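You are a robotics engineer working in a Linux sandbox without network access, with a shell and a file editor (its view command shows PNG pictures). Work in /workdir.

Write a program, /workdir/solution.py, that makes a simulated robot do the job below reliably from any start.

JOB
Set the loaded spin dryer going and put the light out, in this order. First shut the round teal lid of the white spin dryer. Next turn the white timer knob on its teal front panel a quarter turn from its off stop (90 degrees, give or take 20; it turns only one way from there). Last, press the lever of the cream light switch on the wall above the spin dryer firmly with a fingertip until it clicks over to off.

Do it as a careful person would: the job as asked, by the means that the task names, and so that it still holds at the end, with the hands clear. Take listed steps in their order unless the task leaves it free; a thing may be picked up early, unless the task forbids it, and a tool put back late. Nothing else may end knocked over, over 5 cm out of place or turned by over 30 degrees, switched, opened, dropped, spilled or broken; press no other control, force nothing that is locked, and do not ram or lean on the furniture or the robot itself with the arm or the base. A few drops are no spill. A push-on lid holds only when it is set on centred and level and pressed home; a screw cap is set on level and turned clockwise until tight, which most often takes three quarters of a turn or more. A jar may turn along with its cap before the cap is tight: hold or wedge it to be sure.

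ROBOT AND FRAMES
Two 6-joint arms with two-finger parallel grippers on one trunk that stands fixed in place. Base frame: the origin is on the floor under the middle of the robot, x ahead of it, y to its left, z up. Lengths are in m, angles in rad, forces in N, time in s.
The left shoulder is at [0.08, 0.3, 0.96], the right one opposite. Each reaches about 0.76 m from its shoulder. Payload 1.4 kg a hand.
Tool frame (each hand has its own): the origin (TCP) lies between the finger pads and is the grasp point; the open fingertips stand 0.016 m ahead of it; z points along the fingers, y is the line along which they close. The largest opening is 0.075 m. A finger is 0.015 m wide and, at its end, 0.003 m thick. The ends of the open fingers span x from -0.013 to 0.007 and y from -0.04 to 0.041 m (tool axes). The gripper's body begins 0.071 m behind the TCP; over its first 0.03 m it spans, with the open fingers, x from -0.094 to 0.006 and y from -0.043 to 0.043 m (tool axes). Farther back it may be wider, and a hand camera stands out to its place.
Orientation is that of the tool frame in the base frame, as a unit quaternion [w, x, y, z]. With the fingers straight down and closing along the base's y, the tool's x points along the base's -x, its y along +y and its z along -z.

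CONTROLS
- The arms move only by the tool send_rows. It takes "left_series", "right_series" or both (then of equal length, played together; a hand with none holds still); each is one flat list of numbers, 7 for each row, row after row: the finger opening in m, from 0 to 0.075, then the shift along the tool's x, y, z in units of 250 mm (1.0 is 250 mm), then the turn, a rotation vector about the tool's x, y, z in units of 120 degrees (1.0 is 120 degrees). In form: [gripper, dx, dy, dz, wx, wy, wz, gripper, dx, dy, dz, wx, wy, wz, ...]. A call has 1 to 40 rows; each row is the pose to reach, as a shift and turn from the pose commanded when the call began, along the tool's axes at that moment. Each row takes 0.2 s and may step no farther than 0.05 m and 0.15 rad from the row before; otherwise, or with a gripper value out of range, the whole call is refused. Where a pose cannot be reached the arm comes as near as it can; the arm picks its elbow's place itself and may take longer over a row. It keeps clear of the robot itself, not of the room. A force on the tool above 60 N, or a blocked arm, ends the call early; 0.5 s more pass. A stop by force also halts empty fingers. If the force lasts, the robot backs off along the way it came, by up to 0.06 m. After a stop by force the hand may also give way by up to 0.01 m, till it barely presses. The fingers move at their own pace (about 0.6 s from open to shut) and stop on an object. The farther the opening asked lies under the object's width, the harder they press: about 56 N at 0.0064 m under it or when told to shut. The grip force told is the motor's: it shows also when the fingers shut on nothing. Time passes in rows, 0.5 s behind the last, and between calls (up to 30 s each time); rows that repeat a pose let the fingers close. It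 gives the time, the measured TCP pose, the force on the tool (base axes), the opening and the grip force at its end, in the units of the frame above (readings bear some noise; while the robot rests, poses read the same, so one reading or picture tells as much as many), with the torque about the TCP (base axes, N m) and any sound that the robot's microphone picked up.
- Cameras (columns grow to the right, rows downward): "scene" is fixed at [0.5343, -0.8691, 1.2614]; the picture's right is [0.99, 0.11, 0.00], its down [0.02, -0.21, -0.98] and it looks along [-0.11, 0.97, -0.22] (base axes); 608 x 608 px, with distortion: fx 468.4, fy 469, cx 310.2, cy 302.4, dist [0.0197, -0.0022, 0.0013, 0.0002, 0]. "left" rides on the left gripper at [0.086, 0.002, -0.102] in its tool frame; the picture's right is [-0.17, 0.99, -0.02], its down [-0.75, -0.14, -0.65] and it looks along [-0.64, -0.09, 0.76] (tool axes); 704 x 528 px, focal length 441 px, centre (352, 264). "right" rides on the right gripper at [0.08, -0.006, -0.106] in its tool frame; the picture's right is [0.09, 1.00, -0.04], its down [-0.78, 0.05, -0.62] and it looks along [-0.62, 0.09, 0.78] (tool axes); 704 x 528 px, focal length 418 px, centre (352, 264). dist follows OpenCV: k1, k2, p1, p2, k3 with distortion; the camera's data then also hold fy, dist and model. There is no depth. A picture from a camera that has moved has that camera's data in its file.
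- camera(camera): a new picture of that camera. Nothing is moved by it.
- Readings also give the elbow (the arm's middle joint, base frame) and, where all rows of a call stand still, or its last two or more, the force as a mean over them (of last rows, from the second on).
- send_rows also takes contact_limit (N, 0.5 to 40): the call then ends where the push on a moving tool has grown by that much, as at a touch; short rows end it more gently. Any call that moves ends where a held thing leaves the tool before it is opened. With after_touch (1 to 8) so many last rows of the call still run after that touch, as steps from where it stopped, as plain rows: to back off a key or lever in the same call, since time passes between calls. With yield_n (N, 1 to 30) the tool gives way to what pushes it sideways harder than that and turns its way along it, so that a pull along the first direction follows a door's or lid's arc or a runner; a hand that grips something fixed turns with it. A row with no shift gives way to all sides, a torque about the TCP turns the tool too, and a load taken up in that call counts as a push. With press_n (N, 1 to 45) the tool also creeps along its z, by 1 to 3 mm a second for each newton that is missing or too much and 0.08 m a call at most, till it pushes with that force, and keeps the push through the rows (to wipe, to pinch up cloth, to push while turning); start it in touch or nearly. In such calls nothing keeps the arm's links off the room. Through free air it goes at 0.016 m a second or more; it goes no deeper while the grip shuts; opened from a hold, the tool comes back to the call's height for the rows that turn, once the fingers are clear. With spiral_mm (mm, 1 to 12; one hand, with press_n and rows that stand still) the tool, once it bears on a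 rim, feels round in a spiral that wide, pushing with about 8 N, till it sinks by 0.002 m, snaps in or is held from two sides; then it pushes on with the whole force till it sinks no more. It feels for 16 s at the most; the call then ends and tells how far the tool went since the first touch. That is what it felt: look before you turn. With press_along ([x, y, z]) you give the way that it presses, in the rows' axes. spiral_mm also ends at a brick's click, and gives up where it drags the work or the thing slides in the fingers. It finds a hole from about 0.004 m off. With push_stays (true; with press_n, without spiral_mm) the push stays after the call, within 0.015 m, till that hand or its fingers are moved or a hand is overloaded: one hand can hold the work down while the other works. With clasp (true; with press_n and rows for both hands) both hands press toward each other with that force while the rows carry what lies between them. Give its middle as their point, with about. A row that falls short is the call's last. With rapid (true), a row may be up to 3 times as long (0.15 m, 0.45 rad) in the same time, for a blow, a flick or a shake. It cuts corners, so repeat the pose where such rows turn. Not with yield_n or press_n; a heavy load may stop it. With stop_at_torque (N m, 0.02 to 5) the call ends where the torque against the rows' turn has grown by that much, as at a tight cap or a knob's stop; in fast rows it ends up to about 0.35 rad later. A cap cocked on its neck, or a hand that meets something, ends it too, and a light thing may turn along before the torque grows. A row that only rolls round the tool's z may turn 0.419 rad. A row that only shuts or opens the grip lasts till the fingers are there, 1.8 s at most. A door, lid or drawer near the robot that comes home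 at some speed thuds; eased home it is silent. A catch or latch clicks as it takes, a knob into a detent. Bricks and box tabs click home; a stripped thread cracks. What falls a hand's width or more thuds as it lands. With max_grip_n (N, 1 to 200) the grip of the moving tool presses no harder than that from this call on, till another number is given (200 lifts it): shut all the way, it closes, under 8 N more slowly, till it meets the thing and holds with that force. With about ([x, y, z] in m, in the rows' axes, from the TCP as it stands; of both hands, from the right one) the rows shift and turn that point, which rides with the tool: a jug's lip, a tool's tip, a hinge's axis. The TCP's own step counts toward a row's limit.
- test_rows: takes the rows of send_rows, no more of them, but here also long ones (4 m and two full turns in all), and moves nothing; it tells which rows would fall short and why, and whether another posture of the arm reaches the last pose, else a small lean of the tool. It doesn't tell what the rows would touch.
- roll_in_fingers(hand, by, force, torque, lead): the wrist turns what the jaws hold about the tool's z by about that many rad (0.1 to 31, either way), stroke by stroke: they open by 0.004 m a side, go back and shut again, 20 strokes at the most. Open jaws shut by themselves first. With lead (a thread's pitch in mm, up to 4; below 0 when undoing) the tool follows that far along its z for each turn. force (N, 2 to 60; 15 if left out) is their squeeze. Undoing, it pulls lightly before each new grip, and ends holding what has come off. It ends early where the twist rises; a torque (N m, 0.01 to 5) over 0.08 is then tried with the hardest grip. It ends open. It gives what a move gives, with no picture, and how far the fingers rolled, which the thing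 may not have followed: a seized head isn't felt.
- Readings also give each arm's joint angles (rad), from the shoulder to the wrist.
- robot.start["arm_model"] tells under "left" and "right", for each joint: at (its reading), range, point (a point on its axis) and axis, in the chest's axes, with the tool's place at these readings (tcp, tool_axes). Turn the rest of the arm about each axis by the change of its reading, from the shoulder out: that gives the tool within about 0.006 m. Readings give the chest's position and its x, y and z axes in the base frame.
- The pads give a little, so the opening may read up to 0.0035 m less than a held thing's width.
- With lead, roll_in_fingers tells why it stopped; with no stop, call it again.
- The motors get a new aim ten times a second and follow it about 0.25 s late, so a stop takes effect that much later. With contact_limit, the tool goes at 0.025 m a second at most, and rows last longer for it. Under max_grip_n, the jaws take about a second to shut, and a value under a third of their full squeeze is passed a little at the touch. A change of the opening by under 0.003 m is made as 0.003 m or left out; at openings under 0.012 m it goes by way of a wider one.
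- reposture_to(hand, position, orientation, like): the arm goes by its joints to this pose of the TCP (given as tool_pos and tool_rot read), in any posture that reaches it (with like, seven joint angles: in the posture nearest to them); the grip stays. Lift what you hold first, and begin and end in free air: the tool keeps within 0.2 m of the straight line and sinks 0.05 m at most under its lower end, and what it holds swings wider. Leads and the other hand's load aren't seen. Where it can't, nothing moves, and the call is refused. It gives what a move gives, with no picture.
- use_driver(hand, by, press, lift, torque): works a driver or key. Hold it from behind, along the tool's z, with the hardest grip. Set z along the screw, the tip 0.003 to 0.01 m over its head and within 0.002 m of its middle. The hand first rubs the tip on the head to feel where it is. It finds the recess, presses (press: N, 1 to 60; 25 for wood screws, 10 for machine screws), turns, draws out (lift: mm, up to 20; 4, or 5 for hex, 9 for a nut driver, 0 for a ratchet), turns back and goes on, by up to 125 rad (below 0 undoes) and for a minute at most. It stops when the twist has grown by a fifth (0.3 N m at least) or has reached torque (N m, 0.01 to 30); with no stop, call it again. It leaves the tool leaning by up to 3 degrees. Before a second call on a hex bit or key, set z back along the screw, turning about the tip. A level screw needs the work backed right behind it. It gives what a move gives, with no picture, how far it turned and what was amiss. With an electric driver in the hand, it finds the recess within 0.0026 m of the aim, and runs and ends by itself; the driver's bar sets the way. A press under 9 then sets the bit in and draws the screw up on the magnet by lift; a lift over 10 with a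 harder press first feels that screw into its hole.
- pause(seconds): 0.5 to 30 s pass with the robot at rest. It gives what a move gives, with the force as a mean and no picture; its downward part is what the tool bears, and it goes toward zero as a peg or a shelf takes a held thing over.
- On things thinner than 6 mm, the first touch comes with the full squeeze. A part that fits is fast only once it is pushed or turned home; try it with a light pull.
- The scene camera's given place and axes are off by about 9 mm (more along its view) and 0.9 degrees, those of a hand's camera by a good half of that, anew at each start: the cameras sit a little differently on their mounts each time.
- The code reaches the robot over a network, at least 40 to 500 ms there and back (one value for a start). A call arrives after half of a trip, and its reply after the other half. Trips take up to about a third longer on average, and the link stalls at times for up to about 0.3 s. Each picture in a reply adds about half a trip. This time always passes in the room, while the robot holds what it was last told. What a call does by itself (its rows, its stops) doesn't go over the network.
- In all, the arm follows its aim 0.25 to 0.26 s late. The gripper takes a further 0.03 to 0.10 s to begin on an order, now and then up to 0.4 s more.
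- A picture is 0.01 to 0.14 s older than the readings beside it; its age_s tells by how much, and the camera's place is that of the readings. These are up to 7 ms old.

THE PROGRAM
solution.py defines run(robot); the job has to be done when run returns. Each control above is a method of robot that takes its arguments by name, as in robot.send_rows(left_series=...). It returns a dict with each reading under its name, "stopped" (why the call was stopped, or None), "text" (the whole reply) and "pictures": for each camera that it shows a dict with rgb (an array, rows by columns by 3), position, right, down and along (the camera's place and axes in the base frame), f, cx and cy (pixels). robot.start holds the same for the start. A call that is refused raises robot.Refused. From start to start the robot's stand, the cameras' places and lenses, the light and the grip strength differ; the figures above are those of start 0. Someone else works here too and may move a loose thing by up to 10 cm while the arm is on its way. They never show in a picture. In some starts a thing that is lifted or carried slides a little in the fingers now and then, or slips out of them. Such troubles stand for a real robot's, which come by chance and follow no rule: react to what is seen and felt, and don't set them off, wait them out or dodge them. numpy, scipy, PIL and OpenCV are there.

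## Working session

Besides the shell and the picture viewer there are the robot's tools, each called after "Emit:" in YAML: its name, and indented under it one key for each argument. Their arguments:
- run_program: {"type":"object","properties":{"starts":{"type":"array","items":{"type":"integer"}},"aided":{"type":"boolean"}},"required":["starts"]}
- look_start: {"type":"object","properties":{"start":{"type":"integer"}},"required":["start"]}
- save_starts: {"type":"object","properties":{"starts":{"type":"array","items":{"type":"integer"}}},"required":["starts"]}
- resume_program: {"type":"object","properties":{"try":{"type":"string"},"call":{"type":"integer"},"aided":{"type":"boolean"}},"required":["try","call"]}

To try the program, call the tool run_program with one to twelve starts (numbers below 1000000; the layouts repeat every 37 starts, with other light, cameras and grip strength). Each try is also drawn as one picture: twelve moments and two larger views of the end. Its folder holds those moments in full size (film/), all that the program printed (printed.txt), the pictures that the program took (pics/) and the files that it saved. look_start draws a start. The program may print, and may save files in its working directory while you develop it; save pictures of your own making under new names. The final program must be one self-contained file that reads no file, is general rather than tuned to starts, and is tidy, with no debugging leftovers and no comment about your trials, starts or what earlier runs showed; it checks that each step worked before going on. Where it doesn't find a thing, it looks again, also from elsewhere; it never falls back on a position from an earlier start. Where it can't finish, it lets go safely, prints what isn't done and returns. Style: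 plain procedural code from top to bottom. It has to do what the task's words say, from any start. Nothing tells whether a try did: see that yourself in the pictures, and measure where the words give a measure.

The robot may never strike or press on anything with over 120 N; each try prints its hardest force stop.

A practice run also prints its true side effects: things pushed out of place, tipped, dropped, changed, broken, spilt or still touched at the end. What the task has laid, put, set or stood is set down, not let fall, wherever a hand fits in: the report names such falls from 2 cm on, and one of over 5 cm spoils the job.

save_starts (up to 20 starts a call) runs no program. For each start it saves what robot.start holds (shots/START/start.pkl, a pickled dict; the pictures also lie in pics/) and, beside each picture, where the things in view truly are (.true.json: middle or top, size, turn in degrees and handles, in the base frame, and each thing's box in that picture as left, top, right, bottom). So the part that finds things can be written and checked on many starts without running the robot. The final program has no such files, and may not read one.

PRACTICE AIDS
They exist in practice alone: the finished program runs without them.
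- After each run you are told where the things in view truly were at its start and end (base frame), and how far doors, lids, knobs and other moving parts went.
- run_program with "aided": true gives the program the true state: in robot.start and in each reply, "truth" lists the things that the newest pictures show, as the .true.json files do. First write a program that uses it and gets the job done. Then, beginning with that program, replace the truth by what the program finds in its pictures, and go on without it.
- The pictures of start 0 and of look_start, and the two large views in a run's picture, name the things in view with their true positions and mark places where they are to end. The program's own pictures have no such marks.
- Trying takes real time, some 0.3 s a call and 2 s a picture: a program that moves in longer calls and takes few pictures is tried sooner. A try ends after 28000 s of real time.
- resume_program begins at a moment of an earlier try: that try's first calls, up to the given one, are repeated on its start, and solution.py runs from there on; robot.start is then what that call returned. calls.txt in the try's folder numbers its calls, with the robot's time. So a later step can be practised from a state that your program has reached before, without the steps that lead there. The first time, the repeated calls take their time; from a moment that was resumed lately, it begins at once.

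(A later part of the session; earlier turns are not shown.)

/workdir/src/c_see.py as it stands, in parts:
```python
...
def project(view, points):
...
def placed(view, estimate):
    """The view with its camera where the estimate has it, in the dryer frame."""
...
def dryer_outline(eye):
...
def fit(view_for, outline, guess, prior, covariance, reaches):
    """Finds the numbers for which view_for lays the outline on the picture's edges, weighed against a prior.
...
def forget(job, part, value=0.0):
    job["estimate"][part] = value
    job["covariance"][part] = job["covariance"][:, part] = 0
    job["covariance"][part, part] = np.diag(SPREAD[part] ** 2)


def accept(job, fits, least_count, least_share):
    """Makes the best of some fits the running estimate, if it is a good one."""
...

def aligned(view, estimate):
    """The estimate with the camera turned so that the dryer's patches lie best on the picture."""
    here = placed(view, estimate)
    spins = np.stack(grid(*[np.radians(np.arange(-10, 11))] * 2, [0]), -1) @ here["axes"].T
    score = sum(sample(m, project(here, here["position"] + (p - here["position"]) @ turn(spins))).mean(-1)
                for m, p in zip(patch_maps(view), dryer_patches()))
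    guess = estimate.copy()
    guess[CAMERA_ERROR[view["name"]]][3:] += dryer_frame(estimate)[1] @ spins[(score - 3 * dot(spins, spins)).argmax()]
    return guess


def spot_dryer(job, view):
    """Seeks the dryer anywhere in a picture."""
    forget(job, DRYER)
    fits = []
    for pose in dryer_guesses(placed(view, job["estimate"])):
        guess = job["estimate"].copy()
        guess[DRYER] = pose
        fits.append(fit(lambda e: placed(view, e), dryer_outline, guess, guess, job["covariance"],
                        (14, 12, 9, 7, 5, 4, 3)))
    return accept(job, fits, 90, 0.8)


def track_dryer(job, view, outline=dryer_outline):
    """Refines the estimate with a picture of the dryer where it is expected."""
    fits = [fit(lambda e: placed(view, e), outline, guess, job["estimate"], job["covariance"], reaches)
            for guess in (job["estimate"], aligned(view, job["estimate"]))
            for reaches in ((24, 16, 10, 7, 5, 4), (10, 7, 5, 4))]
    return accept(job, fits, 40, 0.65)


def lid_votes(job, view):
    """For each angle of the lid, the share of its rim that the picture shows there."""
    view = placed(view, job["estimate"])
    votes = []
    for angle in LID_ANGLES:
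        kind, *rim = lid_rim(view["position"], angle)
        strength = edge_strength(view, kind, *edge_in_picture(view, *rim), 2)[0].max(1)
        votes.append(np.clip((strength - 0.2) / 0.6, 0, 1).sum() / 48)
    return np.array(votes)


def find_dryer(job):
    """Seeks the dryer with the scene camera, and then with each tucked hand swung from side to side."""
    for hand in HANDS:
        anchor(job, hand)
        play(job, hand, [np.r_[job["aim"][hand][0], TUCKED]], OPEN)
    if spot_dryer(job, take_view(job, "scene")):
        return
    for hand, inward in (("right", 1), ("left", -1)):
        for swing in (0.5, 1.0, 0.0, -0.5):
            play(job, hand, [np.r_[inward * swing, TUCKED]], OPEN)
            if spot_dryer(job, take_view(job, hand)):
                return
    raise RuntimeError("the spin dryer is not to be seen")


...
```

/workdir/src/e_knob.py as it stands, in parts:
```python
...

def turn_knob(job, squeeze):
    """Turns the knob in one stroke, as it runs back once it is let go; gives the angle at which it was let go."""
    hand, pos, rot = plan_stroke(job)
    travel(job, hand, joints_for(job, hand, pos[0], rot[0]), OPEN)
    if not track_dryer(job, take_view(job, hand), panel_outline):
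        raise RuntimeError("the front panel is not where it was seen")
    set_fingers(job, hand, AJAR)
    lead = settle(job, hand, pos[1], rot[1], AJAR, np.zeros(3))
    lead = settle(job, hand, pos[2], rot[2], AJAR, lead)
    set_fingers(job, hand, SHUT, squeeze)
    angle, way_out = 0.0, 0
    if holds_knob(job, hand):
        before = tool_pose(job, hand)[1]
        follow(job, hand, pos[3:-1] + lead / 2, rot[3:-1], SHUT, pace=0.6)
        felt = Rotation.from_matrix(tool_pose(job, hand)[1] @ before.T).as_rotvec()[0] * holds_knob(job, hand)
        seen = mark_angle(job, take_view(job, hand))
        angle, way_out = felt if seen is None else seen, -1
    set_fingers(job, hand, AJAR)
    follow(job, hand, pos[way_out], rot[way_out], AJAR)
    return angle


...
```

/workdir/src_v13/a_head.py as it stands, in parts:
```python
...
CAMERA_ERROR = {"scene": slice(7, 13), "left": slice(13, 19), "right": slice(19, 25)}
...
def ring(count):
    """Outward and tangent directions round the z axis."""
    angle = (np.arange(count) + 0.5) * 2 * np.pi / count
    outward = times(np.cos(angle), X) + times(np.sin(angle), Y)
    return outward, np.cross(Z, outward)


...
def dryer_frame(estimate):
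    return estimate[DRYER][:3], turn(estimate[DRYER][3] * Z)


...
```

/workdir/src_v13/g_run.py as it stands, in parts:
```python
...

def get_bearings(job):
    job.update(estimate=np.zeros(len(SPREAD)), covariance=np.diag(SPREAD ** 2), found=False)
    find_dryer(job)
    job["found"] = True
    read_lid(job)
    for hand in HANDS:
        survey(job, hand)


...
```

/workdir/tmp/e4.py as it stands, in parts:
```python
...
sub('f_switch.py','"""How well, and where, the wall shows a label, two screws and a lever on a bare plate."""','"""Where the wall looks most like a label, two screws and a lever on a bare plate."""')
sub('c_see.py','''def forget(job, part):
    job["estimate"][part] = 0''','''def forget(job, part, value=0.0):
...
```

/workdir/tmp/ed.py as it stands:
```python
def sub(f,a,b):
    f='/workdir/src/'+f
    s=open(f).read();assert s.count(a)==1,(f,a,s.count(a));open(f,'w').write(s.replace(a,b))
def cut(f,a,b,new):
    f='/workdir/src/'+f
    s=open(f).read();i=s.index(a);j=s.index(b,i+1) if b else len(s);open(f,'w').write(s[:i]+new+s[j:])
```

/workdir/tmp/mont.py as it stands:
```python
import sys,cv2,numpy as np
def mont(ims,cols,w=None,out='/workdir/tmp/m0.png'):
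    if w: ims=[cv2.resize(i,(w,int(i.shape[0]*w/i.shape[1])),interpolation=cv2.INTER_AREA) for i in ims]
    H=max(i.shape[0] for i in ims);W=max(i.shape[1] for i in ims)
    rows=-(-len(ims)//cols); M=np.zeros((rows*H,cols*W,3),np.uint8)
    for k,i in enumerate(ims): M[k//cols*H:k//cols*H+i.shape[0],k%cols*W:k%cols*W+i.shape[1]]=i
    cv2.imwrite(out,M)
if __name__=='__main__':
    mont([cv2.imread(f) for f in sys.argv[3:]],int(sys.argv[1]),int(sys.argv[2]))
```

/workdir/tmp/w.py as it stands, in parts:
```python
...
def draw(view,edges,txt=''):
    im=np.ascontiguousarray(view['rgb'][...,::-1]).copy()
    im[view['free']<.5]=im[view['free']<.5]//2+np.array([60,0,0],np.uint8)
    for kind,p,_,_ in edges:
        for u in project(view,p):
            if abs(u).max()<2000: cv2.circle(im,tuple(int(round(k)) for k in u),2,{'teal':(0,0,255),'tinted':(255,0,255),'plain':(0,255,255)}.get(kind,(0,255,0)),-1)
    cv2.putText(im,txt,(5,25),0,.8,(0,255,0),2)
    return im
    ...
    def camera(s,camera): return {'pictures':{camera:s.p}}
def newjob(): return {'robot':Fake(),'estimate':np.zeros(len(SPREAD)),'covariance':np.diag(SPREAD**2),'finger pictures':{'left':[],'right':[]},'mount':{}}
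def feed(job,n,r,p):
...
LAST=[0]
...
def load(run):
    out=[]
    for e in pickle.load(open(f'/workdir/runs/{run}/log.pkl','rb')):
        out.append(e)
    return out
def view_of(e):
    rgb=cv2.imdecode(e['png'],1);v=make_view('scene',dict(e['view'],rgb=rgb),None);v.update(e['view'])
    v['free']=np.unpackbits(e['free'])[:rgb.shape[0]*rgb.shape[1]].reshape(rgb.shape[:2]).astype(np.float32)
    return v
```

Emit:
run_program:
  starts: [127,128,129,130,133,134,137,138,140,141,142,144]

```text
start 127: the program ran to its end; ended at 170 s after 94 calls; force stops 0; side effects: none; picture: runs/015_start127/film.png
truly, at the start (base frame, m): spin dryer lid middle [0.703, 0.154, 0.955], turned to 58.7 degrees (shut 0.0, open 88.0); spin dryer timer middle [0.531, -0.063, 0.672], turned to 0.0 degrees (shut 0.0, open 180.0); sink light switch middle [0.675, 0.344, 1.25], turned to 36.0 degrees (shut 0.0, open 36.0); spin dryer plug middle [0.647, 0.374, 0.617], turned -38.0 degrees; spin dryer basket middle [0.659, 0.099, 0.623], turned to 0.0 degrees (shut 0.0, open 360.0)
truly, at the end (base frame, m): spin dryer lid middle [0.657, 0.097, 0.808], turned to -0.0 degrees (shut 0.0, open 88.0); spin dryer timer middle [0.531, -0.063, 0.672], turned to 3.9 degrees (shut 0.0, open 180.0); sink light switch middle [0.675, 0.344, 1.243], turned to -0.0 degrees (shut 0.0, open 36.0)
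truly, parts that move: spin dryer lid turns from 0 (shut) to 88 (open) degrees: 58.7 at the start, -0 to 58.7 on the way, -0 at the end; spin dryer timer turns from 0 (shut) to 180 (open) degrees: 0 at the start, 0 to 90.1 on the way, 3.9 at the end; sink light switch turns from 0 (shut) to 36 (open) degrees: 36 at the start, -0 to 36 on the way, -0 at the end; spin dryer basket turns from 0 (shut) to 360 (open) degrees: 0 at the start, 0 to 7301 on the way, 7301 at the end
F 13 6 17 7 15 share 0.96 0.88 0.89 0.81 LID 58.5 | LID 40.5 | felt True 0.0 | LID 0.0 | MARK 91.0 | KNOB 91.0 | 0.45 | 0.89 | steps 7 None | press_lever -> True | 1.00 | 0.09 | Done: the lid is shut, the timer was given a quarter turn and the light is off.

start 128: the program ran to its end; ended at 117 s after 71 calls; force stops 0; side effects: none; picture: runs/015_start128/film.png
truly, at the start (base frame, m): spin dryer lid middle [0.603, 0.015, 0.918], turned to 39.7 degrees (shut 0.0, open 88.0); spin dryer timer middle [0.451, -0.168, 0.673], turned to 0.0 degrees (shut 0.0, open 180.0); sink light switch middle [0.605, 0.236, 1.252], turned to 36.0 degrees (shut 0.0, open 36.0); spin dryer plug middle [0.578, 0.267, 0.618], turned -40.0 degrees; spin dryer basket middle [0.583, -0.009, 0.625], turned to 0.0 degrees (shut 0.0, open 360.0)
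truly, at the end (base frame, m): spin dryer lid middle [0.582, -0.011, 0.81], turned to -0.0 degrees (shut 0.0, open 88.0); spin dryer timer middle [0.451, -0.168, 0.673], turned to 3.9 degrees (shut 0.0, open 180.0); sink light switch middle [0.605, 0.236, 1.245], turned to -0.0 degrees (shut 0.0, open 36.0)
truly, parts that move: spin dryer lid turns from 0 (shut) to 88 (open) degrees: 39.7 at the start, -0 to 39.7 on the way, -0 at the end; spin dryer timer turns from 0 (shut) to 180 (open) degrees: 0 at the start, 0 to 90.3 on the way, 3.9 at the end; sink light switch turns from 0 (shut) to 36 (open) degrees: 36 at the start, -0 to 36 on the way, -0 at the end; spin dryer basket turns from 0 (shut) to 360 (open) degrees: 0 at the start, 0 to 6786.2 on the way, 6786.2 at the end
F 9 0 20 6 13 share 0.99 0.99 0.98 0.86 LID 39.0 | felt True 0.0088 | LID 0.0 | MARK 89.5 | KNOB 89.5 | 0.63 | 1.00 | steps 1 None | press_lever -> True | 1.00 | 0.27 | Done: the lid is shut, the timer was given a quarter turn and the light is off.

start 129: the program ran to its end; ended at 161 s after 88 calls; force stops 0; side effects: none; picture: runs/015_start129/film.png
truly, at the start (base frame, m): spin dryer lid middle [0.702, 0.116, 0.992], turned to 88.0 degrees (shut 0.0, open 88.0); spin dryer timer middle [0.441, -0.127, 0.681], turned to 0.0 degrees (shut 0.0, open 180.0); sink light switch middle [0.644, 0.254, 1.259], turned to 36.0 degrees (shut 0.0, open 36.0); spin dryer plug middle [0.622, 0.287, 0.626], turned -47.0 degrees; spin dryer basket middle [0.591, 0.013, 0.632], turned to 0.0 degrees (shut 0.0, open 360.0)
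truly, at the end (base frame, m): spin dryer lid middle [0.59, 0.012, 0.817], turned to -0.0 degrees (shut 0.0, open 88.0); spin dryer timer middle [0.441, -0.127, 0.681], turned to 3.8 degrees (shut 0.0, open 180.0); sink light switch middle [0.644, 0.254, 1.252], turned to -0.0 degrees (shut 0.0, open 36.0)
truly, parts that move: spin dryer lid turns from 0 (shut) to 88 (open) degrees: 88 at the start, -0 to 88 on the way, -0 at the end; spin dryer timer turns from 0 (shut) to 180 (open) degrees: 0 at the start, 0 to 92.5 on the way, 3.8 at the end; sink light switch turns from 0 (shut) to 36 (open) degrees: 36 at the start, -0 to 36 on the way, -0 at the end; spin dryer basket turns from 0 (shut) to 360 (open) degrees: 0 at the start, 0 to 7789.4 on the way, 7789.4 at the end
F 12 12 15 7 13 share 0.89 0.83 0.95 0.80 LID 87.0 | LID 37.5 | felt True 0.0 | LID 0.0 | MARK 92.0 | KNOB 92.0 | 0.67 | 0.95 | steps 2 None | press_lever -> True | 1.00 | 0.20 | Done: the lid is shut, the timer was given a quarter turn and the light is off.

start 130: the program ran to its end; ended at 134 s after 78 calls; force stops 0; side effects: none; picture: runs/015_start130/film.png
truly, at the start (base frame, m): spin dryer lid middle [0.625, 0.063, 0.939], turned to 44.9 degrees (shut 0.0, open 88.0); spin dryer timer middle [0.432, -0.091, 0.682], turned to 0.0 degrees (shut 0.0, open 180.0); sink light switch middle [0.664, 0.273, 1.261], turned to 36.0 degrees (shut 0.0, open 36.0); spin dryer plug middle [0.644, 0.309, 0.627], turned -51.0 degrees; spin dryer basket middle [0.593, 0.038, 0.634], turned to 0.0 degrees (shut 0.0, open 360.0)
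truly, at the end (base frame, m): spin dryer lid middle [0.591, 0.037, 0.819], turned to -0.0 degrees (shut 0.0, open 88.0); spin dryer timer middle [0.432, -0.091, 0.682], turned to 4.0 degrees (shut 0.0, open 180.0); sink light switch middle [0.664, 0.273, 1.254], turned to -0.0 degrees (shut 0.0, open 36.0)
truly, parts that move: spin dryer lid turns from 0 (shut) to 88 (open) degrees: 44.9 at the start, -0 to 44.9 on the way, -0 at the end; spin dryer timer turns from 0 (shut) to 180 (open) degrees: 0 at the start, 0 to 89.6 on the way, 4 at the end; sink light switch turns from 0 (shut) to 36 (open) degrees: 36 at the start, -0 to 36 on the way, -0 at the end; spin dryer basket turns from 0 (shut) to 360 (open) degrees: 0 at the start, 0 to 7030.4 on the way, 7030.4 at the end
F 14 0 14 5 15 share 0.85 0.82 0.85 0.84 LID 45.0 | felt True 0.0 | LID 0.0 | MARK 88.7 | KNOB 88.7 | 0.70 | 0.96 | steps 2 None | press_lever -> True | 1.00 | 0.32 | Done: the lid is shut, the timer was given a quarter turn and the light is off.

start 133: the program ran to its end; ended at 153 s after 92 calls; force stops 0; side effects: none; picture: runs/015_start133/film.png
truly, at the start (base frame, m): spin dryer lid middle [0.758, 0.211, 0.984], turned to 84.2 degrees (shut 0.0, open 88.0); spin dryer timer middle [0.522, -0.043, 0.674], turned to 0.0 degrees (shut 0.0, open 180.0); spin dryer plug middle [0.673, 0.384, 0.619], turned -43.0 degrees; spin dryer basket middle [0.663, 0.108, 0.625], turned to 0.0 degrees (shut 0.0, open 360.0)
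truly, at the end (base frame, m): spin dryer lid middle [0.661, 0.107, 0.81], turned to -0.0 degrees (shut 0.0, open 88.0); spin dryer timer middle [0.522, -0.043, 0.674], turned to 3.8 degrees (shut 0.0, open 180.0); sink light switch middle [0.698, 0.352, 1.245], turned to -0.0 degrees (shut 0.0, open 36.0)
truly, parts that move: spin dryer lid turns from 0 (shut) to 88 (open) degrees: 84.2 at the start, -0 to 84.2 on the way, -0 at the end; spin dryer timer turns from 0 (shut) to 180 (open) degrees: 0 at the start, 0 to 90.3 on the way, 3.8 at the end; spin dryer basket turns from 0 (shut) to 360 (open) degrees: 0 at the start, 0 to 5743.4 on the way, 5743.4 at the end; sink light switch turns from 0 (shut) to 36 (open) degrees: 36 at the start, -0 to 36 on the way, -0 at the end
F 15 9 16 6 13 share 0.91 0.86 0.98 0.77 LID 85.5 | LID 40.5 | felt True 0.0 | LID 0.0 | MARK 90.0 | KNOB 90.0 | 0.56 | 0.85 | steps 4 None | press_lever -> True | 1.00 | 0.18 | Done: the lid is shut, the timer was given a quarter turn and the light is off.

start 134: the program ran to its end; ended at 162 s after 87 calls; force stops 0; side effects: none; picture: runs/015_start134/film.png
truly, at the start (base frame, m): spin dryer lid middle [0.718, 0.169, 0.976], turned to 73.9 degrees (shut 0.0, open 88.0); spin dryer timer middle [0.489, -0.049, 0.673], turned to 0.0 degrees (shut 0.0, open 180.0); sink light switch middle [0.688, 0.334, 1.251], turned to 36.0 degrees (shut 0.0, open 36.0); spin dryer plug middle [0.665, 0.367, 0.618], turned -46.0 degrees; spin dryer basket middle [0.638, 0.093, 0.624], turned to 0.0 degrees (shut 0.0, open 360.0)
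truly, at the end (base frame, m): spin dryer lid middle [0.636, 0.092, 0.809], turned to -0.0 degrees (shut 0.0, open 88.0); spin dryer timer middle [0.489, -0.049, 0.673], turned to 3.9 degrees (shut 0.0, open 180.0); sink light switch middle [0.688, 0.334, 1.244], turned to -0.0 degrees (shut 0.0, open 36.0)
truly, parts that move: spin dryer lid turns from 0 (shut) to 88 (open) degrees: 73.9 at the start, -0 to 73.9 on the way, -0 at the end; spin dryer timer turns from 0 (shut) to 180 (open) degrees: 0 at the start, 0 to 91.1 on the way, 3.9 at the end; sink light switch turns from 0 (shut) to 36 (open) degrees: 36 at the start, -0 to 36 on the way, -0 at the end; spin dryer basket turns from 0 (shut) to 360 (open) degrees: 0 at the start, 0 to 6535.4 on the way, 6535.4 at the end
F 10 6 19 7 14 share 0.92 0.84 0.93 0.84 MISS 2 | LID 72.0 | LID 42.0 | felt True 0.0055 | LID 0.0 | MARK 91.1 | KNOB 91.1 | 0.38 | 0.91 | steps 2 None | press_lever -> True | 1.00 | 0.18 | Done: the lid is shut, the timer was given a quarter turn and the light is off.

start 137: the program ran to its end; ended at 183 s after 95 calls; force stops 0; side effects: none; picture: runs/015_start137/film.png
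truly, at the start (base frame, m): spin dryer lid middle [0.441, 0.626, 0.969], turned to 66.9 degrees (shut 0.0, open 88.0); spin dryer timer middle [0.442, 0.329, 0.674], turned to 0.0 degrees (shut 0.0, open 180.0); sink light switch middle [0.3, 0.736, 1.253], turned to 36.0 degrees (shut 0.0, open 36.0); spin dryer plug middle [0.26, 0.743, 0.619], turned 0.0 degrees; spin dryer basket middle [0.441, 0.535, 0.626], turned to 0.0 degrees (shut 0.0, open 360.0)
truly, at the end (base frame, m): spin dryer lid middle [0.441, 0.533, 0.811], turned to -0.0 degrees (shut 0.0, open 88.0); spin dryer timer middle [0.442, 0.329, 0.674], turned to 3.9 degrees (shut 0.0, open 180.0); sink light switch middle [0.3, 0.736, 1.246], turned to -0.0 degrees (shut 0.0, open 36.0)
truly, parts that move: spin dryer lid turns from 0 (shut) to 88 (open) degrees: 66.9 at the start, -0 to 66.9 on the way, -0 at the end; spin dryer timer turns from 0 (shut) to 180 (open) degrees: 0 at the start, 0 to 84.1 on the way, 3.9 at the end; sink light switch turns from 0 (shut) to 36 (open) degrees: 36 at the start, -0 to 36 on the way, -0 at the end; spin dryer basket turns from 0 (shut) to 360 (open) degrees: 0 at the start, 0 to 7149.2 on the way, 7149.2 at the end
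F 15 6 39 10 11 share 0.93 0.81 0.86 0.86 MISS 2 | LID 66.0 | LID 40.5 | felt True 0.0 | LID 0.0 | MARK None | KNOB 85.5 | 0.79 | 1.00 | steps 6 None | press_lever -> True | 1.00 | 0.17 | Done: the lid is shut, the timer was given a quarter turn and the light is off.

start 138: the program ran to its end; ended at 167 s after 92 calls; force stops 0; side effects: none; picture: runs/015_start138/film.png
truly, at the start (base frame, m): spin dryer lid middle [0.711, 0.101, 0.986], turned to 84.4 degrees (shut 0.0, open 88.0); spin dryer timer middle [0.44, -0.114, 0.676], turned to 0.0 degrees (shut 0.0, open 180.0); spin dryer plug middle [0.653, 0.285, 0.621], turned -52.0 degrees; spin dryer basket middle [0.601, 0.014, 0.627], turned to 0.0 degrees (shut 0.0, open 360.0)
truly, at the end (base frame, m): spin dryer lid middle [0.599, 0.013, 0.812], turned to -0.0 degrees (shut 0.0, open 88.0); spin dryer timer middle [0.44, -0.114, 0.676], turned to 3.9 degrees (shut 0.0, open 180.0); sink light switch middle [0.672, 0.249, 1.247], turned to -0.0 degrees (shut 0.0, open 36.0)
truly, parts that move: spin dryer lid turns from 0 (shut) to 88 (open) degrees: 84.4 at the start, -0 to 84.4 on the way, -0 at the end; spin dryer timer turns from 0 (shut) to 180 (open) degrees: 0 at the start, 0 to 90.4 on the way, 3.9 at the end; spin dryer basket turns from 0 (shut) to 360 (open) degrees: 0 at the start, 0 to 7400 on the way, 7400 at the end; sink light switch turns from 0 (shut) to 36 (open) degrees: 36 at the start, -0 to 36 on the way, -0 at the end
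F 7 6 19 7 10 share 0.92 0.82 0.84 0.81 LID 85.5 | LID 42.0 | felt True 0.005 | LID 0.0 | MARK 90.3 | KNOB 90.3 | 0.44 | 0.91 | steps 4 None | press_lever -> True | 1.00 | 0.18 | Done: the lid is shut, the timer was given a quarter turn and the light is off.

start 140: the program ran to its end; ended at 162 s after 87 calls; force stops 0; side effects: none; picture: runs/015_start140/film.png
truly, at the start (base frame, m): spin dryer lid middle [0.705, 0.157, 0.955], turned to 52.0 degrees (shut 0.0, open 88.0); spin dryer timer middle [0.537, -0.044, 0.684], turned to 0.0 degrees (shut 0.0, open 180.0); sink light switch middle [0.692, 0.359, 1.262], turned to 36.0 degrees (shut 0.0, open 36.0); spin dryer plug middle [0.666, 0.39, 0.629], turned -40.0 degrees; spin dryer basket middle [0.669, 0.114, 0.636], turned to 0.0 degrees (shut 0.0, open 360.0)
truly, at the end (base frame, m): spin dryer lid middle [0.668, 0.113, 0.821], turned to -0.0 degrees (shut 0.0, open 88.0); spin dryer timer middle [0.537, -0.044, 0.684], turned to 4.0 degrees (shut 0.0, open 180.0); sink light switch middle [0.692, 0.359, 1.256], turned to -0.0 degrees (shut 0.0, open 36.0)
truly, parts that move: spin dryer lid turns from 0 (shut) to 88 (open) degrees: 52 at the start, -0 to 52 on the way, -0 at the end; spin dryer timer turns from 0 (shut) to 180 (open) degrees: 0 at the start, 0 to 90.5 on the way, 4 at the end; sink light switch turns from 0 (shut) to 36 (open) degrees: 36 at the start, -0 to 36 on the way, -0 at the end; spin dryer basket turns from 0 (shut) to 360 (open) degrees: 0 at the start, 0 to 6159.2 on the way, 6159.2 at the end
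F 15 6 16 7 14 share 0.96 0.90 0.98 0.81 LID 52.5 | LID 42.0 | felt True 0.0015 | LID 0.0 | MARK 90.0 | KNOB 90.0 | 0.27 | 0.98 | steps 2 None | press_lever -> True | 1.00 | 0.08 | Done: the lid is shut, the timer was given a quarter turn and the light is off.

start 141: the program ran to its end; ended at 130 s after 74 calls; force stops 0; side effects: none; picture: runs/015_start141/film.png
truly, at the start (base frame, m): spin dryer lid middle [0.697, 0.117, 0.925], turned to 41.0 degrees (shut 0.0, open 88.0); spin dryer timer middle [0.53, -0.054, 0.677], turned to 0.0 degrees (shut 0.0, open 180.0); spin dryer plug middle [0.691, 0.369, 0.622], turned -44.0 degrees; spin dryer basket middle [0.673, 0.093, 0.629], turned to 0.0 degrees (shut 0.0, open 360.0)
truly, at the end (base frame, m): spin dryer lid middle [0.672, 0.092, 0.814], turned to -0.0 degrees (shut 0.0, open 88.0); spin dryer timer middle [0.53, -0.054, 0.677], turned to 4.0 degrees (shut 0.0, open 180.0); sink light switch middle [0.715, 0.336, 1.249], turned to -0.0 degrees (shut 0.0, open 36.0)
truly, parts that move: spin dryer lid turns from 0 (shut) to 88 (open) degrees: 41 at the start, -0 to 41 on the way, -0 at the end; spin dryer timer turns from 0 (shut) to 180 (open) degrees: 0 at the start, 0 to 89.4 on the way, 4 at the end; spin dryer basket turns from 0 (shut) to 360 (open) degrees: 0 at the start, 0 to 5948 on the way, 5948 at the end; sink light switch turns from 0 (shut) to 36 (open) degrees: 36 at the start, -0 to 36 on the way, -0 at the end
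F 12 0 10 8 15 share 0.86 0.83 0.99 0.75 MISS 2 | LID 42.0 | felt True 0.0 | LID 0.0 | MARK 88.7 | KNOB 88.7 | 0.28 | 1.00 | steps 1 None | press_lever -> True | 0.98 | 0.19 | Done: the lid is shut, the timer was given a quarter turn and the light is off.

start 142: the program ran to its end; ended at 165 s after 98 calls; force stops 0; side effects: none; picture: runs/015_start142/film.png
truly, at the start (base frame, m): spin dryer lid middle [0.727, 0.096, 0.967], turned to 69.1 degrees (shut 0.0, open 88.0); spin dryer timer middle [0.496, -0.101, 0.669], turned to 0.0 degrees (shut 0.0, open 180.0); spin dryer plug middle [0.696, 0.305, 0.614], turned -50.0 degrees
truly, at the end (base frame, m): spin dryer lid middle [0.651, 0.031, 0.806], turned to -0.0 degrees (shut 0.0, open 88.0); spin dryer timer middle [0.496, -0.101, 0.669], turned to 3.9 degrees (shut 0.0, open 180.0); sink light switch middle [0.716, 0.27, 1.241], turned to -0.0 degrees (shut 0.0, open 36.0)
truly, parts that move: spin dryer lid turns from 0 (shut) to 88 (open) degrees: 69.1 at the start, -0 to 69.1 on the way, -0 at the end; spin dryer timer turns from 0 (shut) to 180 (open) degrees: 0 at the start, 0 to 90.9 on the way, 3.9 at the end; spin dryer basket turns from 0 (shut) to 360 (open) degrees: 0 at the start, 0 to 6885.2 on the way, 6885.2 at the end; sink light switch turns from 0 (shut) to 36 (open) degrees: 36 at the start, -0 to 36 on the way, -0 at the end
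F 10 9 15 7 11 share 0.86 0.35 0.95 0.86 MISS 2 | LID 69.0 | MISS 4 | MISS 5 | MISS 6 | LID 40.5 | felt True 0.0 | LID 0.0 | MARK 91.0 | KNOB 91.0 | 0.50 | 0.87 | steps 3 None | press_lever -> True | 1.00 | 0.13 | Done: the lid is shut, the timer was given a quarter turn and the light is off.

start 144: the program ran to its end; ended at 195 s after 92 calls; force stops 0; side effects: none; picture: runs/015_start144/film.png
truly, at the start (base frame, m): spin dryer lid middle [0.706, 0.128, 0.981], turned to 84.8 degrees (shut 0.0, open 88.0); spin dryer timer middle [0.439, -0.094, 0.67], turned to 0.0 degrees (shut 0.0, open 180.0); spin dryer plug middle [0.643, 0.309, 0.615], turned -50.0 degrees; spin dryer basket middle [0.598, 0.037, 0.622], turned to 0.0 degrees (shut 0.0, open 360.0)
truly, at the end (base frame, m): spin dryer lid middle [0.596, 0.036, 0.807], turned to -0.0 degrees (shut 0.0, open 88.0); spin dryer timer middle [0.439, -0.094, 0.67], turned to 3.9 degrees (shut 0.0, open 180.0); sink light switch middle [0.664, 0.274, 1.242], turned to -0.0 degrees (shut 0.0, open 36.0)
truly, parts that move: spin dryer lid turns from 0 (shut) to 88 (open) degrees: 84.8 at the start, -0 to 84.8 on the way, -0 at the end; spin dryer timer turns from 0 (shut) to 180 (open) degrees: 0 at the start, 0 to 90.8 on the way, 3.9 at the end; spin dryer basket turns from 0 (shut) to 360 (open) degrees: 0 at the start, 0 to 8489 on the way, 8489 at the end; sink light switch turns from 0 (shut) to 36 (open) degrees: 36 at the start, -0 to 36 on the way, -0 at the end
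F 13 6 22 5 10 share 0.90 0.70 0.42 0.81 LID 85.5 | LID 42.0 | felt True 0.0045 | LID 0.0 | MISS 15 | MARK None | KNOB 90.7 | 0.47 | 0.94 | steps 4 None | press_lever -> True | 0.99 | 0.15 | Done: the lid is shut, the timer was given a quarter turn and the light is off.
```

```bash
cd /workdir/tmp; grep "fit\|view" ../runs/015_start142/trace.txt | head -24 | cut -c1-150; cat > v16.py <<'E'
exec(open('w.py').read())
ims=[]
L=load('015_start142');E=[e for e in L if 'after' in e][-1]['after']
print(np.degrees(E[25:]).round(1))
for k in (2,4,5,6):
    e=L[k];V=view_of(e)
    G=E.copy();G[13:25]=0
    for est,t in ((e['estimate'],'prior'),(aligned(V,e['estimate']),'aligned'),(G,'final')):
        v=placed(V,est);ims.append(draw(v,dryer_outline(v['position']),'%d %s %d %.2f'%(k,t,*e['fit'][1:])))
mont(ims,3,460)
E
python3 v16.py
```

```text
  view 0 scene
  fit True 139 0.86 jump [-210.  137. -672.] [-593.  275. -672.] dryer [ 0.501 -0.071  0.672  0.694] sw [0. 0. 0.]
  view 1 scene
  fit True 140 0.86 jump [0. 0. 0.] [ 0. -0.  0.] dryer [ 0.501 -0.071  0.672  0.693] sw [0. 0. 0.]
  view 2 left
  fit False 53 0.46 jump [0. 0. 0.] [0. 0. 0.] dryer [ 0.501 -0.071  0.672  0.693] sw [0. 0. 0.]
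  view 3 right
  fit True 164 0.98 jump [11. 10. -2.] [10. 19. -6.] dryer [ 0.501 -0.084  0.674  0.701] sw [0. 0. 0.]
  view 4 left
  fit False 52 0.64 jump [0. 0. 0.] [0. 0. 0.] dryer [ 0.501 -0.084  0.674  0.701] sw [0. 0. 0.]
  view 5 left
  fit False 17 0.35 jump [0. 0. 0.] [0. 0. 0.] dryer [ 0.501 -0.084  0.674  0.701] sw [0. 0. 0.]
  view 6 left
  fit False 29 0.37 jump [0. 0. 0.] [0. 0. 0.] dryer [ 0.501 -0.084  0.674  0.701] sw [0. 0. 0.]
  view 7 left
  fit True 101 0.97 jump [ 17.  19. -10.] [1. 1. 0.] dryer [ 0.498 -0.089  0.674  0.705] sw [0. 0. 0.]
  view 8 left
  fit True 90 0.95 jump [ 2.  1. -1.] [0. 0. 0.] dryer [ 0.497 -0.09   0.674  0.707] sw [0. 0. 0.]
  view 9 right
  fit True 96 0.83 jump [ 0. -0. -0.] [-3. -5.  2.] dryer [ 0.496 -0.09   0.674  0.708] sw [0. 0. 0.]
  view 10 right
  fit True 114 1.0 jump [-0. -1.  0.] [-1. -1.  2.] dryer [ 0.497 -0.089  0.673  0.708] sw [0. 0. 0.]
  view 11 scene
  fit True 138 0.85 jump [-0. -0. -0.] [-0. -0. -0.] dryer [ 0.496 -0.089  0.672  0.708] sw [0. 0. 0.]
[ 1.  -0.7  1.3  2.8 -0.2 -0.6 -0.  -0.6  0.6  1.3  1.7 -2.7]
```

View /workdir/tmp/m0.png

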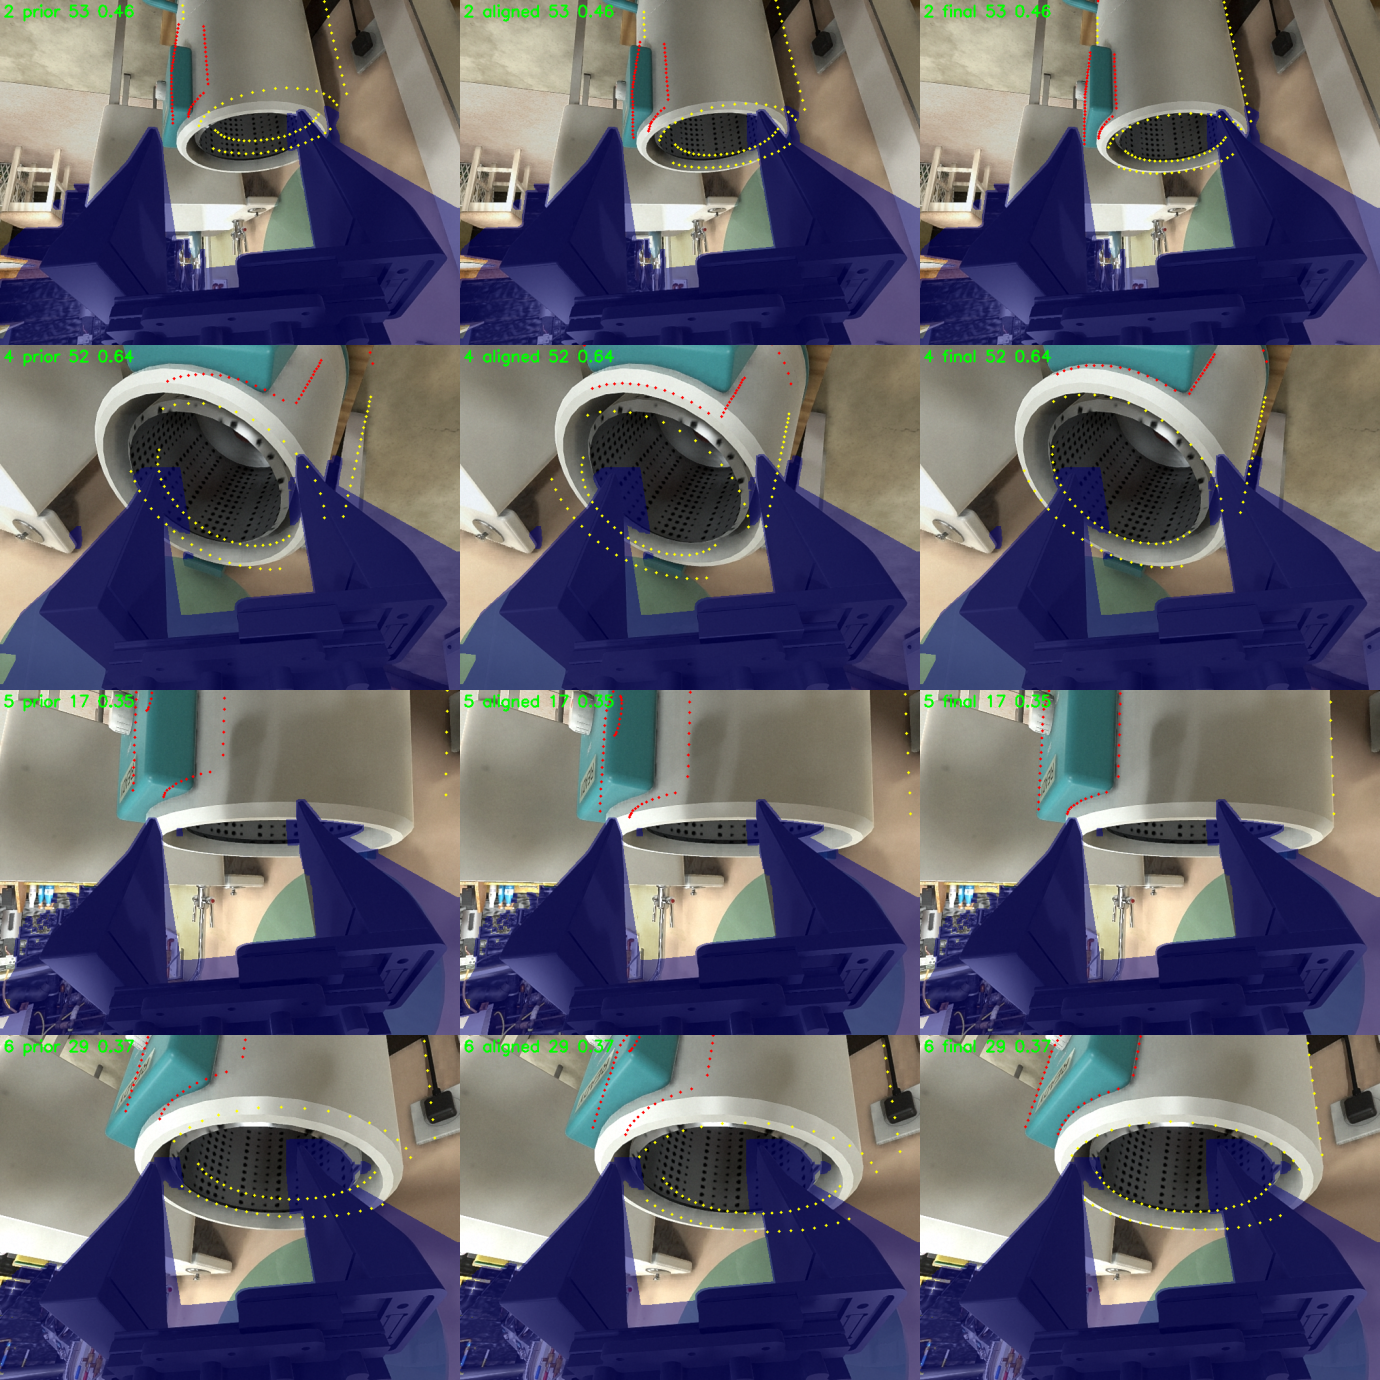

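```bash
cd /workdir/tmp; nproc; cat > v17.py <<'E'
exec(open('w.py').read())
from multiprocessing import Pool
cv2.setNumThreads(1)
def spun(view,estimate,spins):
    axes=dryer_frame(estimate)[1]@placed(view,estimate)['axes']
    G=np.repeat(estimate[None],len(spins),0)
    G[:,CAMERA_ERROR[view['name']]][:,3:]+=spins@axes.T
    return G
def one(r):
    L=load(r);out=[]
    if any('Trouble' in l for l in open(f'../runs/{r}/trace.txt')): return out
    E=[e for e in L if 'after' in e and 'turn_knob' in e['where']][0]['after'].copy();E[13:25]=0
    first=[e for e in L if e['view']['name']!='scene'][0]
    for k,e in enumerate(L):
        if 'get_bearings' not in e['where'] or e['view']['name']=='scene' or 'find_dryer' in e['where']: continue
        V=view_of(e);job=dict(estimate=first['estimate'].copy(),covariance=first['covariance'].copy());forget(job,CAMERA_ERROR[V['name']])
        P,C=job['estimate'],job['covariance']
        f=lambda g,re:fit(lambda x:placed(V,x),dryer_outline,g,P,C,re)
        ref=f(E,(10,7,5,4));vr=placed(V,ref[2]);pts=np.concatenate([x[1] for x in dryer_outline(vr['position'])]);u=project(vr,pts);ok=(u>0).all(1)&(u<(704,528)).all(1)
        def res(fits):
            b=max(fits,key=lambda f:f[0]*f[1]);return [b[0]>=40 and b[1]>=.65,np.linalg.norm(project(placed(V,b[2]),pts)-u,axis=1)[ok].mean(),b[0],b[1]]
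        t=time.process_time()
        A=[f(g,re) for g in (P,aligned(V,P)) for re in ((24,16,10,7,5,4),(10,7,5,4))]
        t1=time.process_time()
        B=[f(g,(24,16,10,7,5,4)) for g in spun(V,P,np.r_[0.06*ring(6)[0],0.12*ring(12)[0]])]
        t2=time.process_time()
        out.append((r,k,res([ref]),res(A),res(A+B[:6]),res(A[:2]+B),res(A+B),t1-t,t2-t1))
    return out
R=[os.path.basename(r) for r in sorted(glob.glob('../runs/01[235]_*'))]
O=sum(Pool(4).map(one,R),[])
for i,n in enumerate(['ref','now','now+6','no patches+18','now+18']):
    a=np.array([o[2+i] for o in O],float);print(n,len(a),'acc',a[:,0].sum(),'false',((a[:,0]>0)&(a[:,1]>4)).sum(),[(o[0][4:],o[1],round(o[2+i][1]),o[2+i][2],round(o[2+i][3],2)) for o in O if o[2+i][0] and o[2+i][1]>4])
print(np.mean([o[-2:] for o in O],0))
E
OMP_NUM_THREADS=1 OPENBLAS_NUM_THREADS=1 python3 v17.py | sed 's/np.[a-z0-9]*//g'
```

```text
2
ref 188 acc 186.0 false 0 []
now 188 acc 156.0 false 3 [('start43', 2, 7, (52), (0.76)), ('start122', 4, 7, (86), (0.68)), ('start134', 5, 4, (77), (0.75))]
now+6 188 acc 178.0 false 3 [('start43', 2, 7, (52), (0.76)), ('start118', 5, 4, (86), (0.81)), ('start134', 5, 4, (77), (0.75))]
no patches+18 188 acc 185.0 false 2 [('start134', 4, 4, (89), (0.68)), ('start142', 6, 9, (74), (0.87))]
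now+18 188 acc 185.0 false 1 [('start142', 6, 9, (74), (0.87))]
[0.2443 1.2421]
```

```bash
cd /workdir/tmp; python3 - <<'E'
from ed import *
cut('c_see.py','def aligned(','def spot_dryer(','')
cut('c_see.py','def track_dryer(','def lid_votes(','''def track_dryer(job, view, outline=dryer_outline):
    """Refines the estimate with a picture of the dryer, sought ever farther from where it is expected."""
    camera_axes = dryer_frame(job["estimate"])[1] @ placed(view, job["estimate"])["axes"]
    fits = []
    for swivel in (np.zeros(3), *0.06 * ring(6)[0], *0.12 * ring(12)[0]):
        guess = job["estimate"].copy()
        guess[CAMERA_ERROR[view["name"]]][3:] += camera_axes @ swivel
        fits += [fit(lambda e: placed(view, e), outline, guess, job["estimate"], job["covariance"], reaches)
                 for reaches in ((24, 16, 10, 7, 5, 4), (10, 7, 5, 4))]
        if accept(job, fits, 40, 0.85):
            return True
    return accept(job, fits, 40, 0.65)


''')
E
cat > v18.py <<'E'
exec(open('w.py').read())
from multiprocessing import Pool
cv2.setNumThreads(1)
def one(r):
    L=load(r);out=[]
    for k,e in enumerate(L):
        if 'fit' not in e or 'switch_off' in e['where'] or 'find_dryer' in e['where']: continue
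        V=view_of(e);job=dict(estimate=e['estimate'].copy(),covariance=e['covariance'].copy())
        o=panel_outline if 'turn_knob' in e['where'] else dryer_outline
        t=time.process_time();a=track_dryer(job,V,o);t=time.process_time()-t
        vr=placed(V,e['after']);pts=np.concatenate([x[1] for x in o(vr['position'])]);u=project(vr,pts);ok=(u>0).all(1)&(u<(704,528)).all(1)
        out.append((r,k,o is panel_outline,e['fit'],a,max(LAST[0],key=lambda f:f[0]*f[1]),np.linalg.norm(project(placed(V,job['estimate']),pts)-u,axis=1)[ok].mean(),t,job['estimate']))
    return out
R=[os.path.basename(r) for r in sorted(glob.glob('../runs/01[2345]_*'))]
O=sum(Pool(2).map(one,R),[])
print(len(O),sum(o[3][0] for o in O),sum(o[4] for o in O),np.mean([o[7] for o in O]),max(o[7] for o in O))
ims=[]
for o in O:
    if o[3][0]!=o[4] or o[6]>2.5:
        print(o[0][4:],o[1],'panel' if o[2] else '',o[3][0],o[3][1],'%.2f'%o[3][2],'->',o[4],o[5],'%.1f'%o[6])
        v=placed(view_of(load(o[0])[o[1]]),o[8]);ims.append(draw(v,(panel_outline if o[2] else dryer_outline)(v['position']),'%s %d %s'%(o[0][9:],o[1],o[5])))
mont(ims,6,320)
E
OMP_NUM_THREADS=1 OPENBLAS_NUM_THREADS=1 python3 v18.py
```

```text
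625 600 615 0.6654723634079996 2.381708207999992
start43 2  True 52 0.76 -> True (69, 0.97) 7.2
start115 12 panel True 50 0.81 -> True (53, 0.85) 3.7
start125 2  False 64 0.46 -> True (96, 0.7) 35.2
start12 2  True 71 0.68 -> True (94, 0.9) 5.8
start12 15  False 44 0.40 -> True (95, 0.84) 43.0
start12 17  False 24 0.26 -> True (69, 0.85) 46.4
start12 34  False 44 0.40 -> True (87, 0.77) 43.7
start20 13  False 82 0.64 -> True (87, 0.68) 0.9
start25 2  False 49 0.40 -> True (108, 0.91) 22.9
start25 11  False 54 0.45 -> True (105, 0.88) 20.9
start25 31  False 53 0.42 -> True (103, 0.82) 21.4
start134 2  False 67 0.57 -> True (107, 0.9) 49.5
start137 2  False 47 0.62 -> True (95, 0.88) 16.9
start141 2  False 70 0.61 -> True (97, 0.86) 27.0
start142 2  False 53 0.46 -> True (93, 0.78) 38.4
start142 4  False 52 0.64 -> True (81, 0.99) 41.0
start142 6  False 29 0.37 -> True (83, 0.97) 42.1
start144 15 panel False 23 0.42 -> True (44, 0.9) 20.0
```

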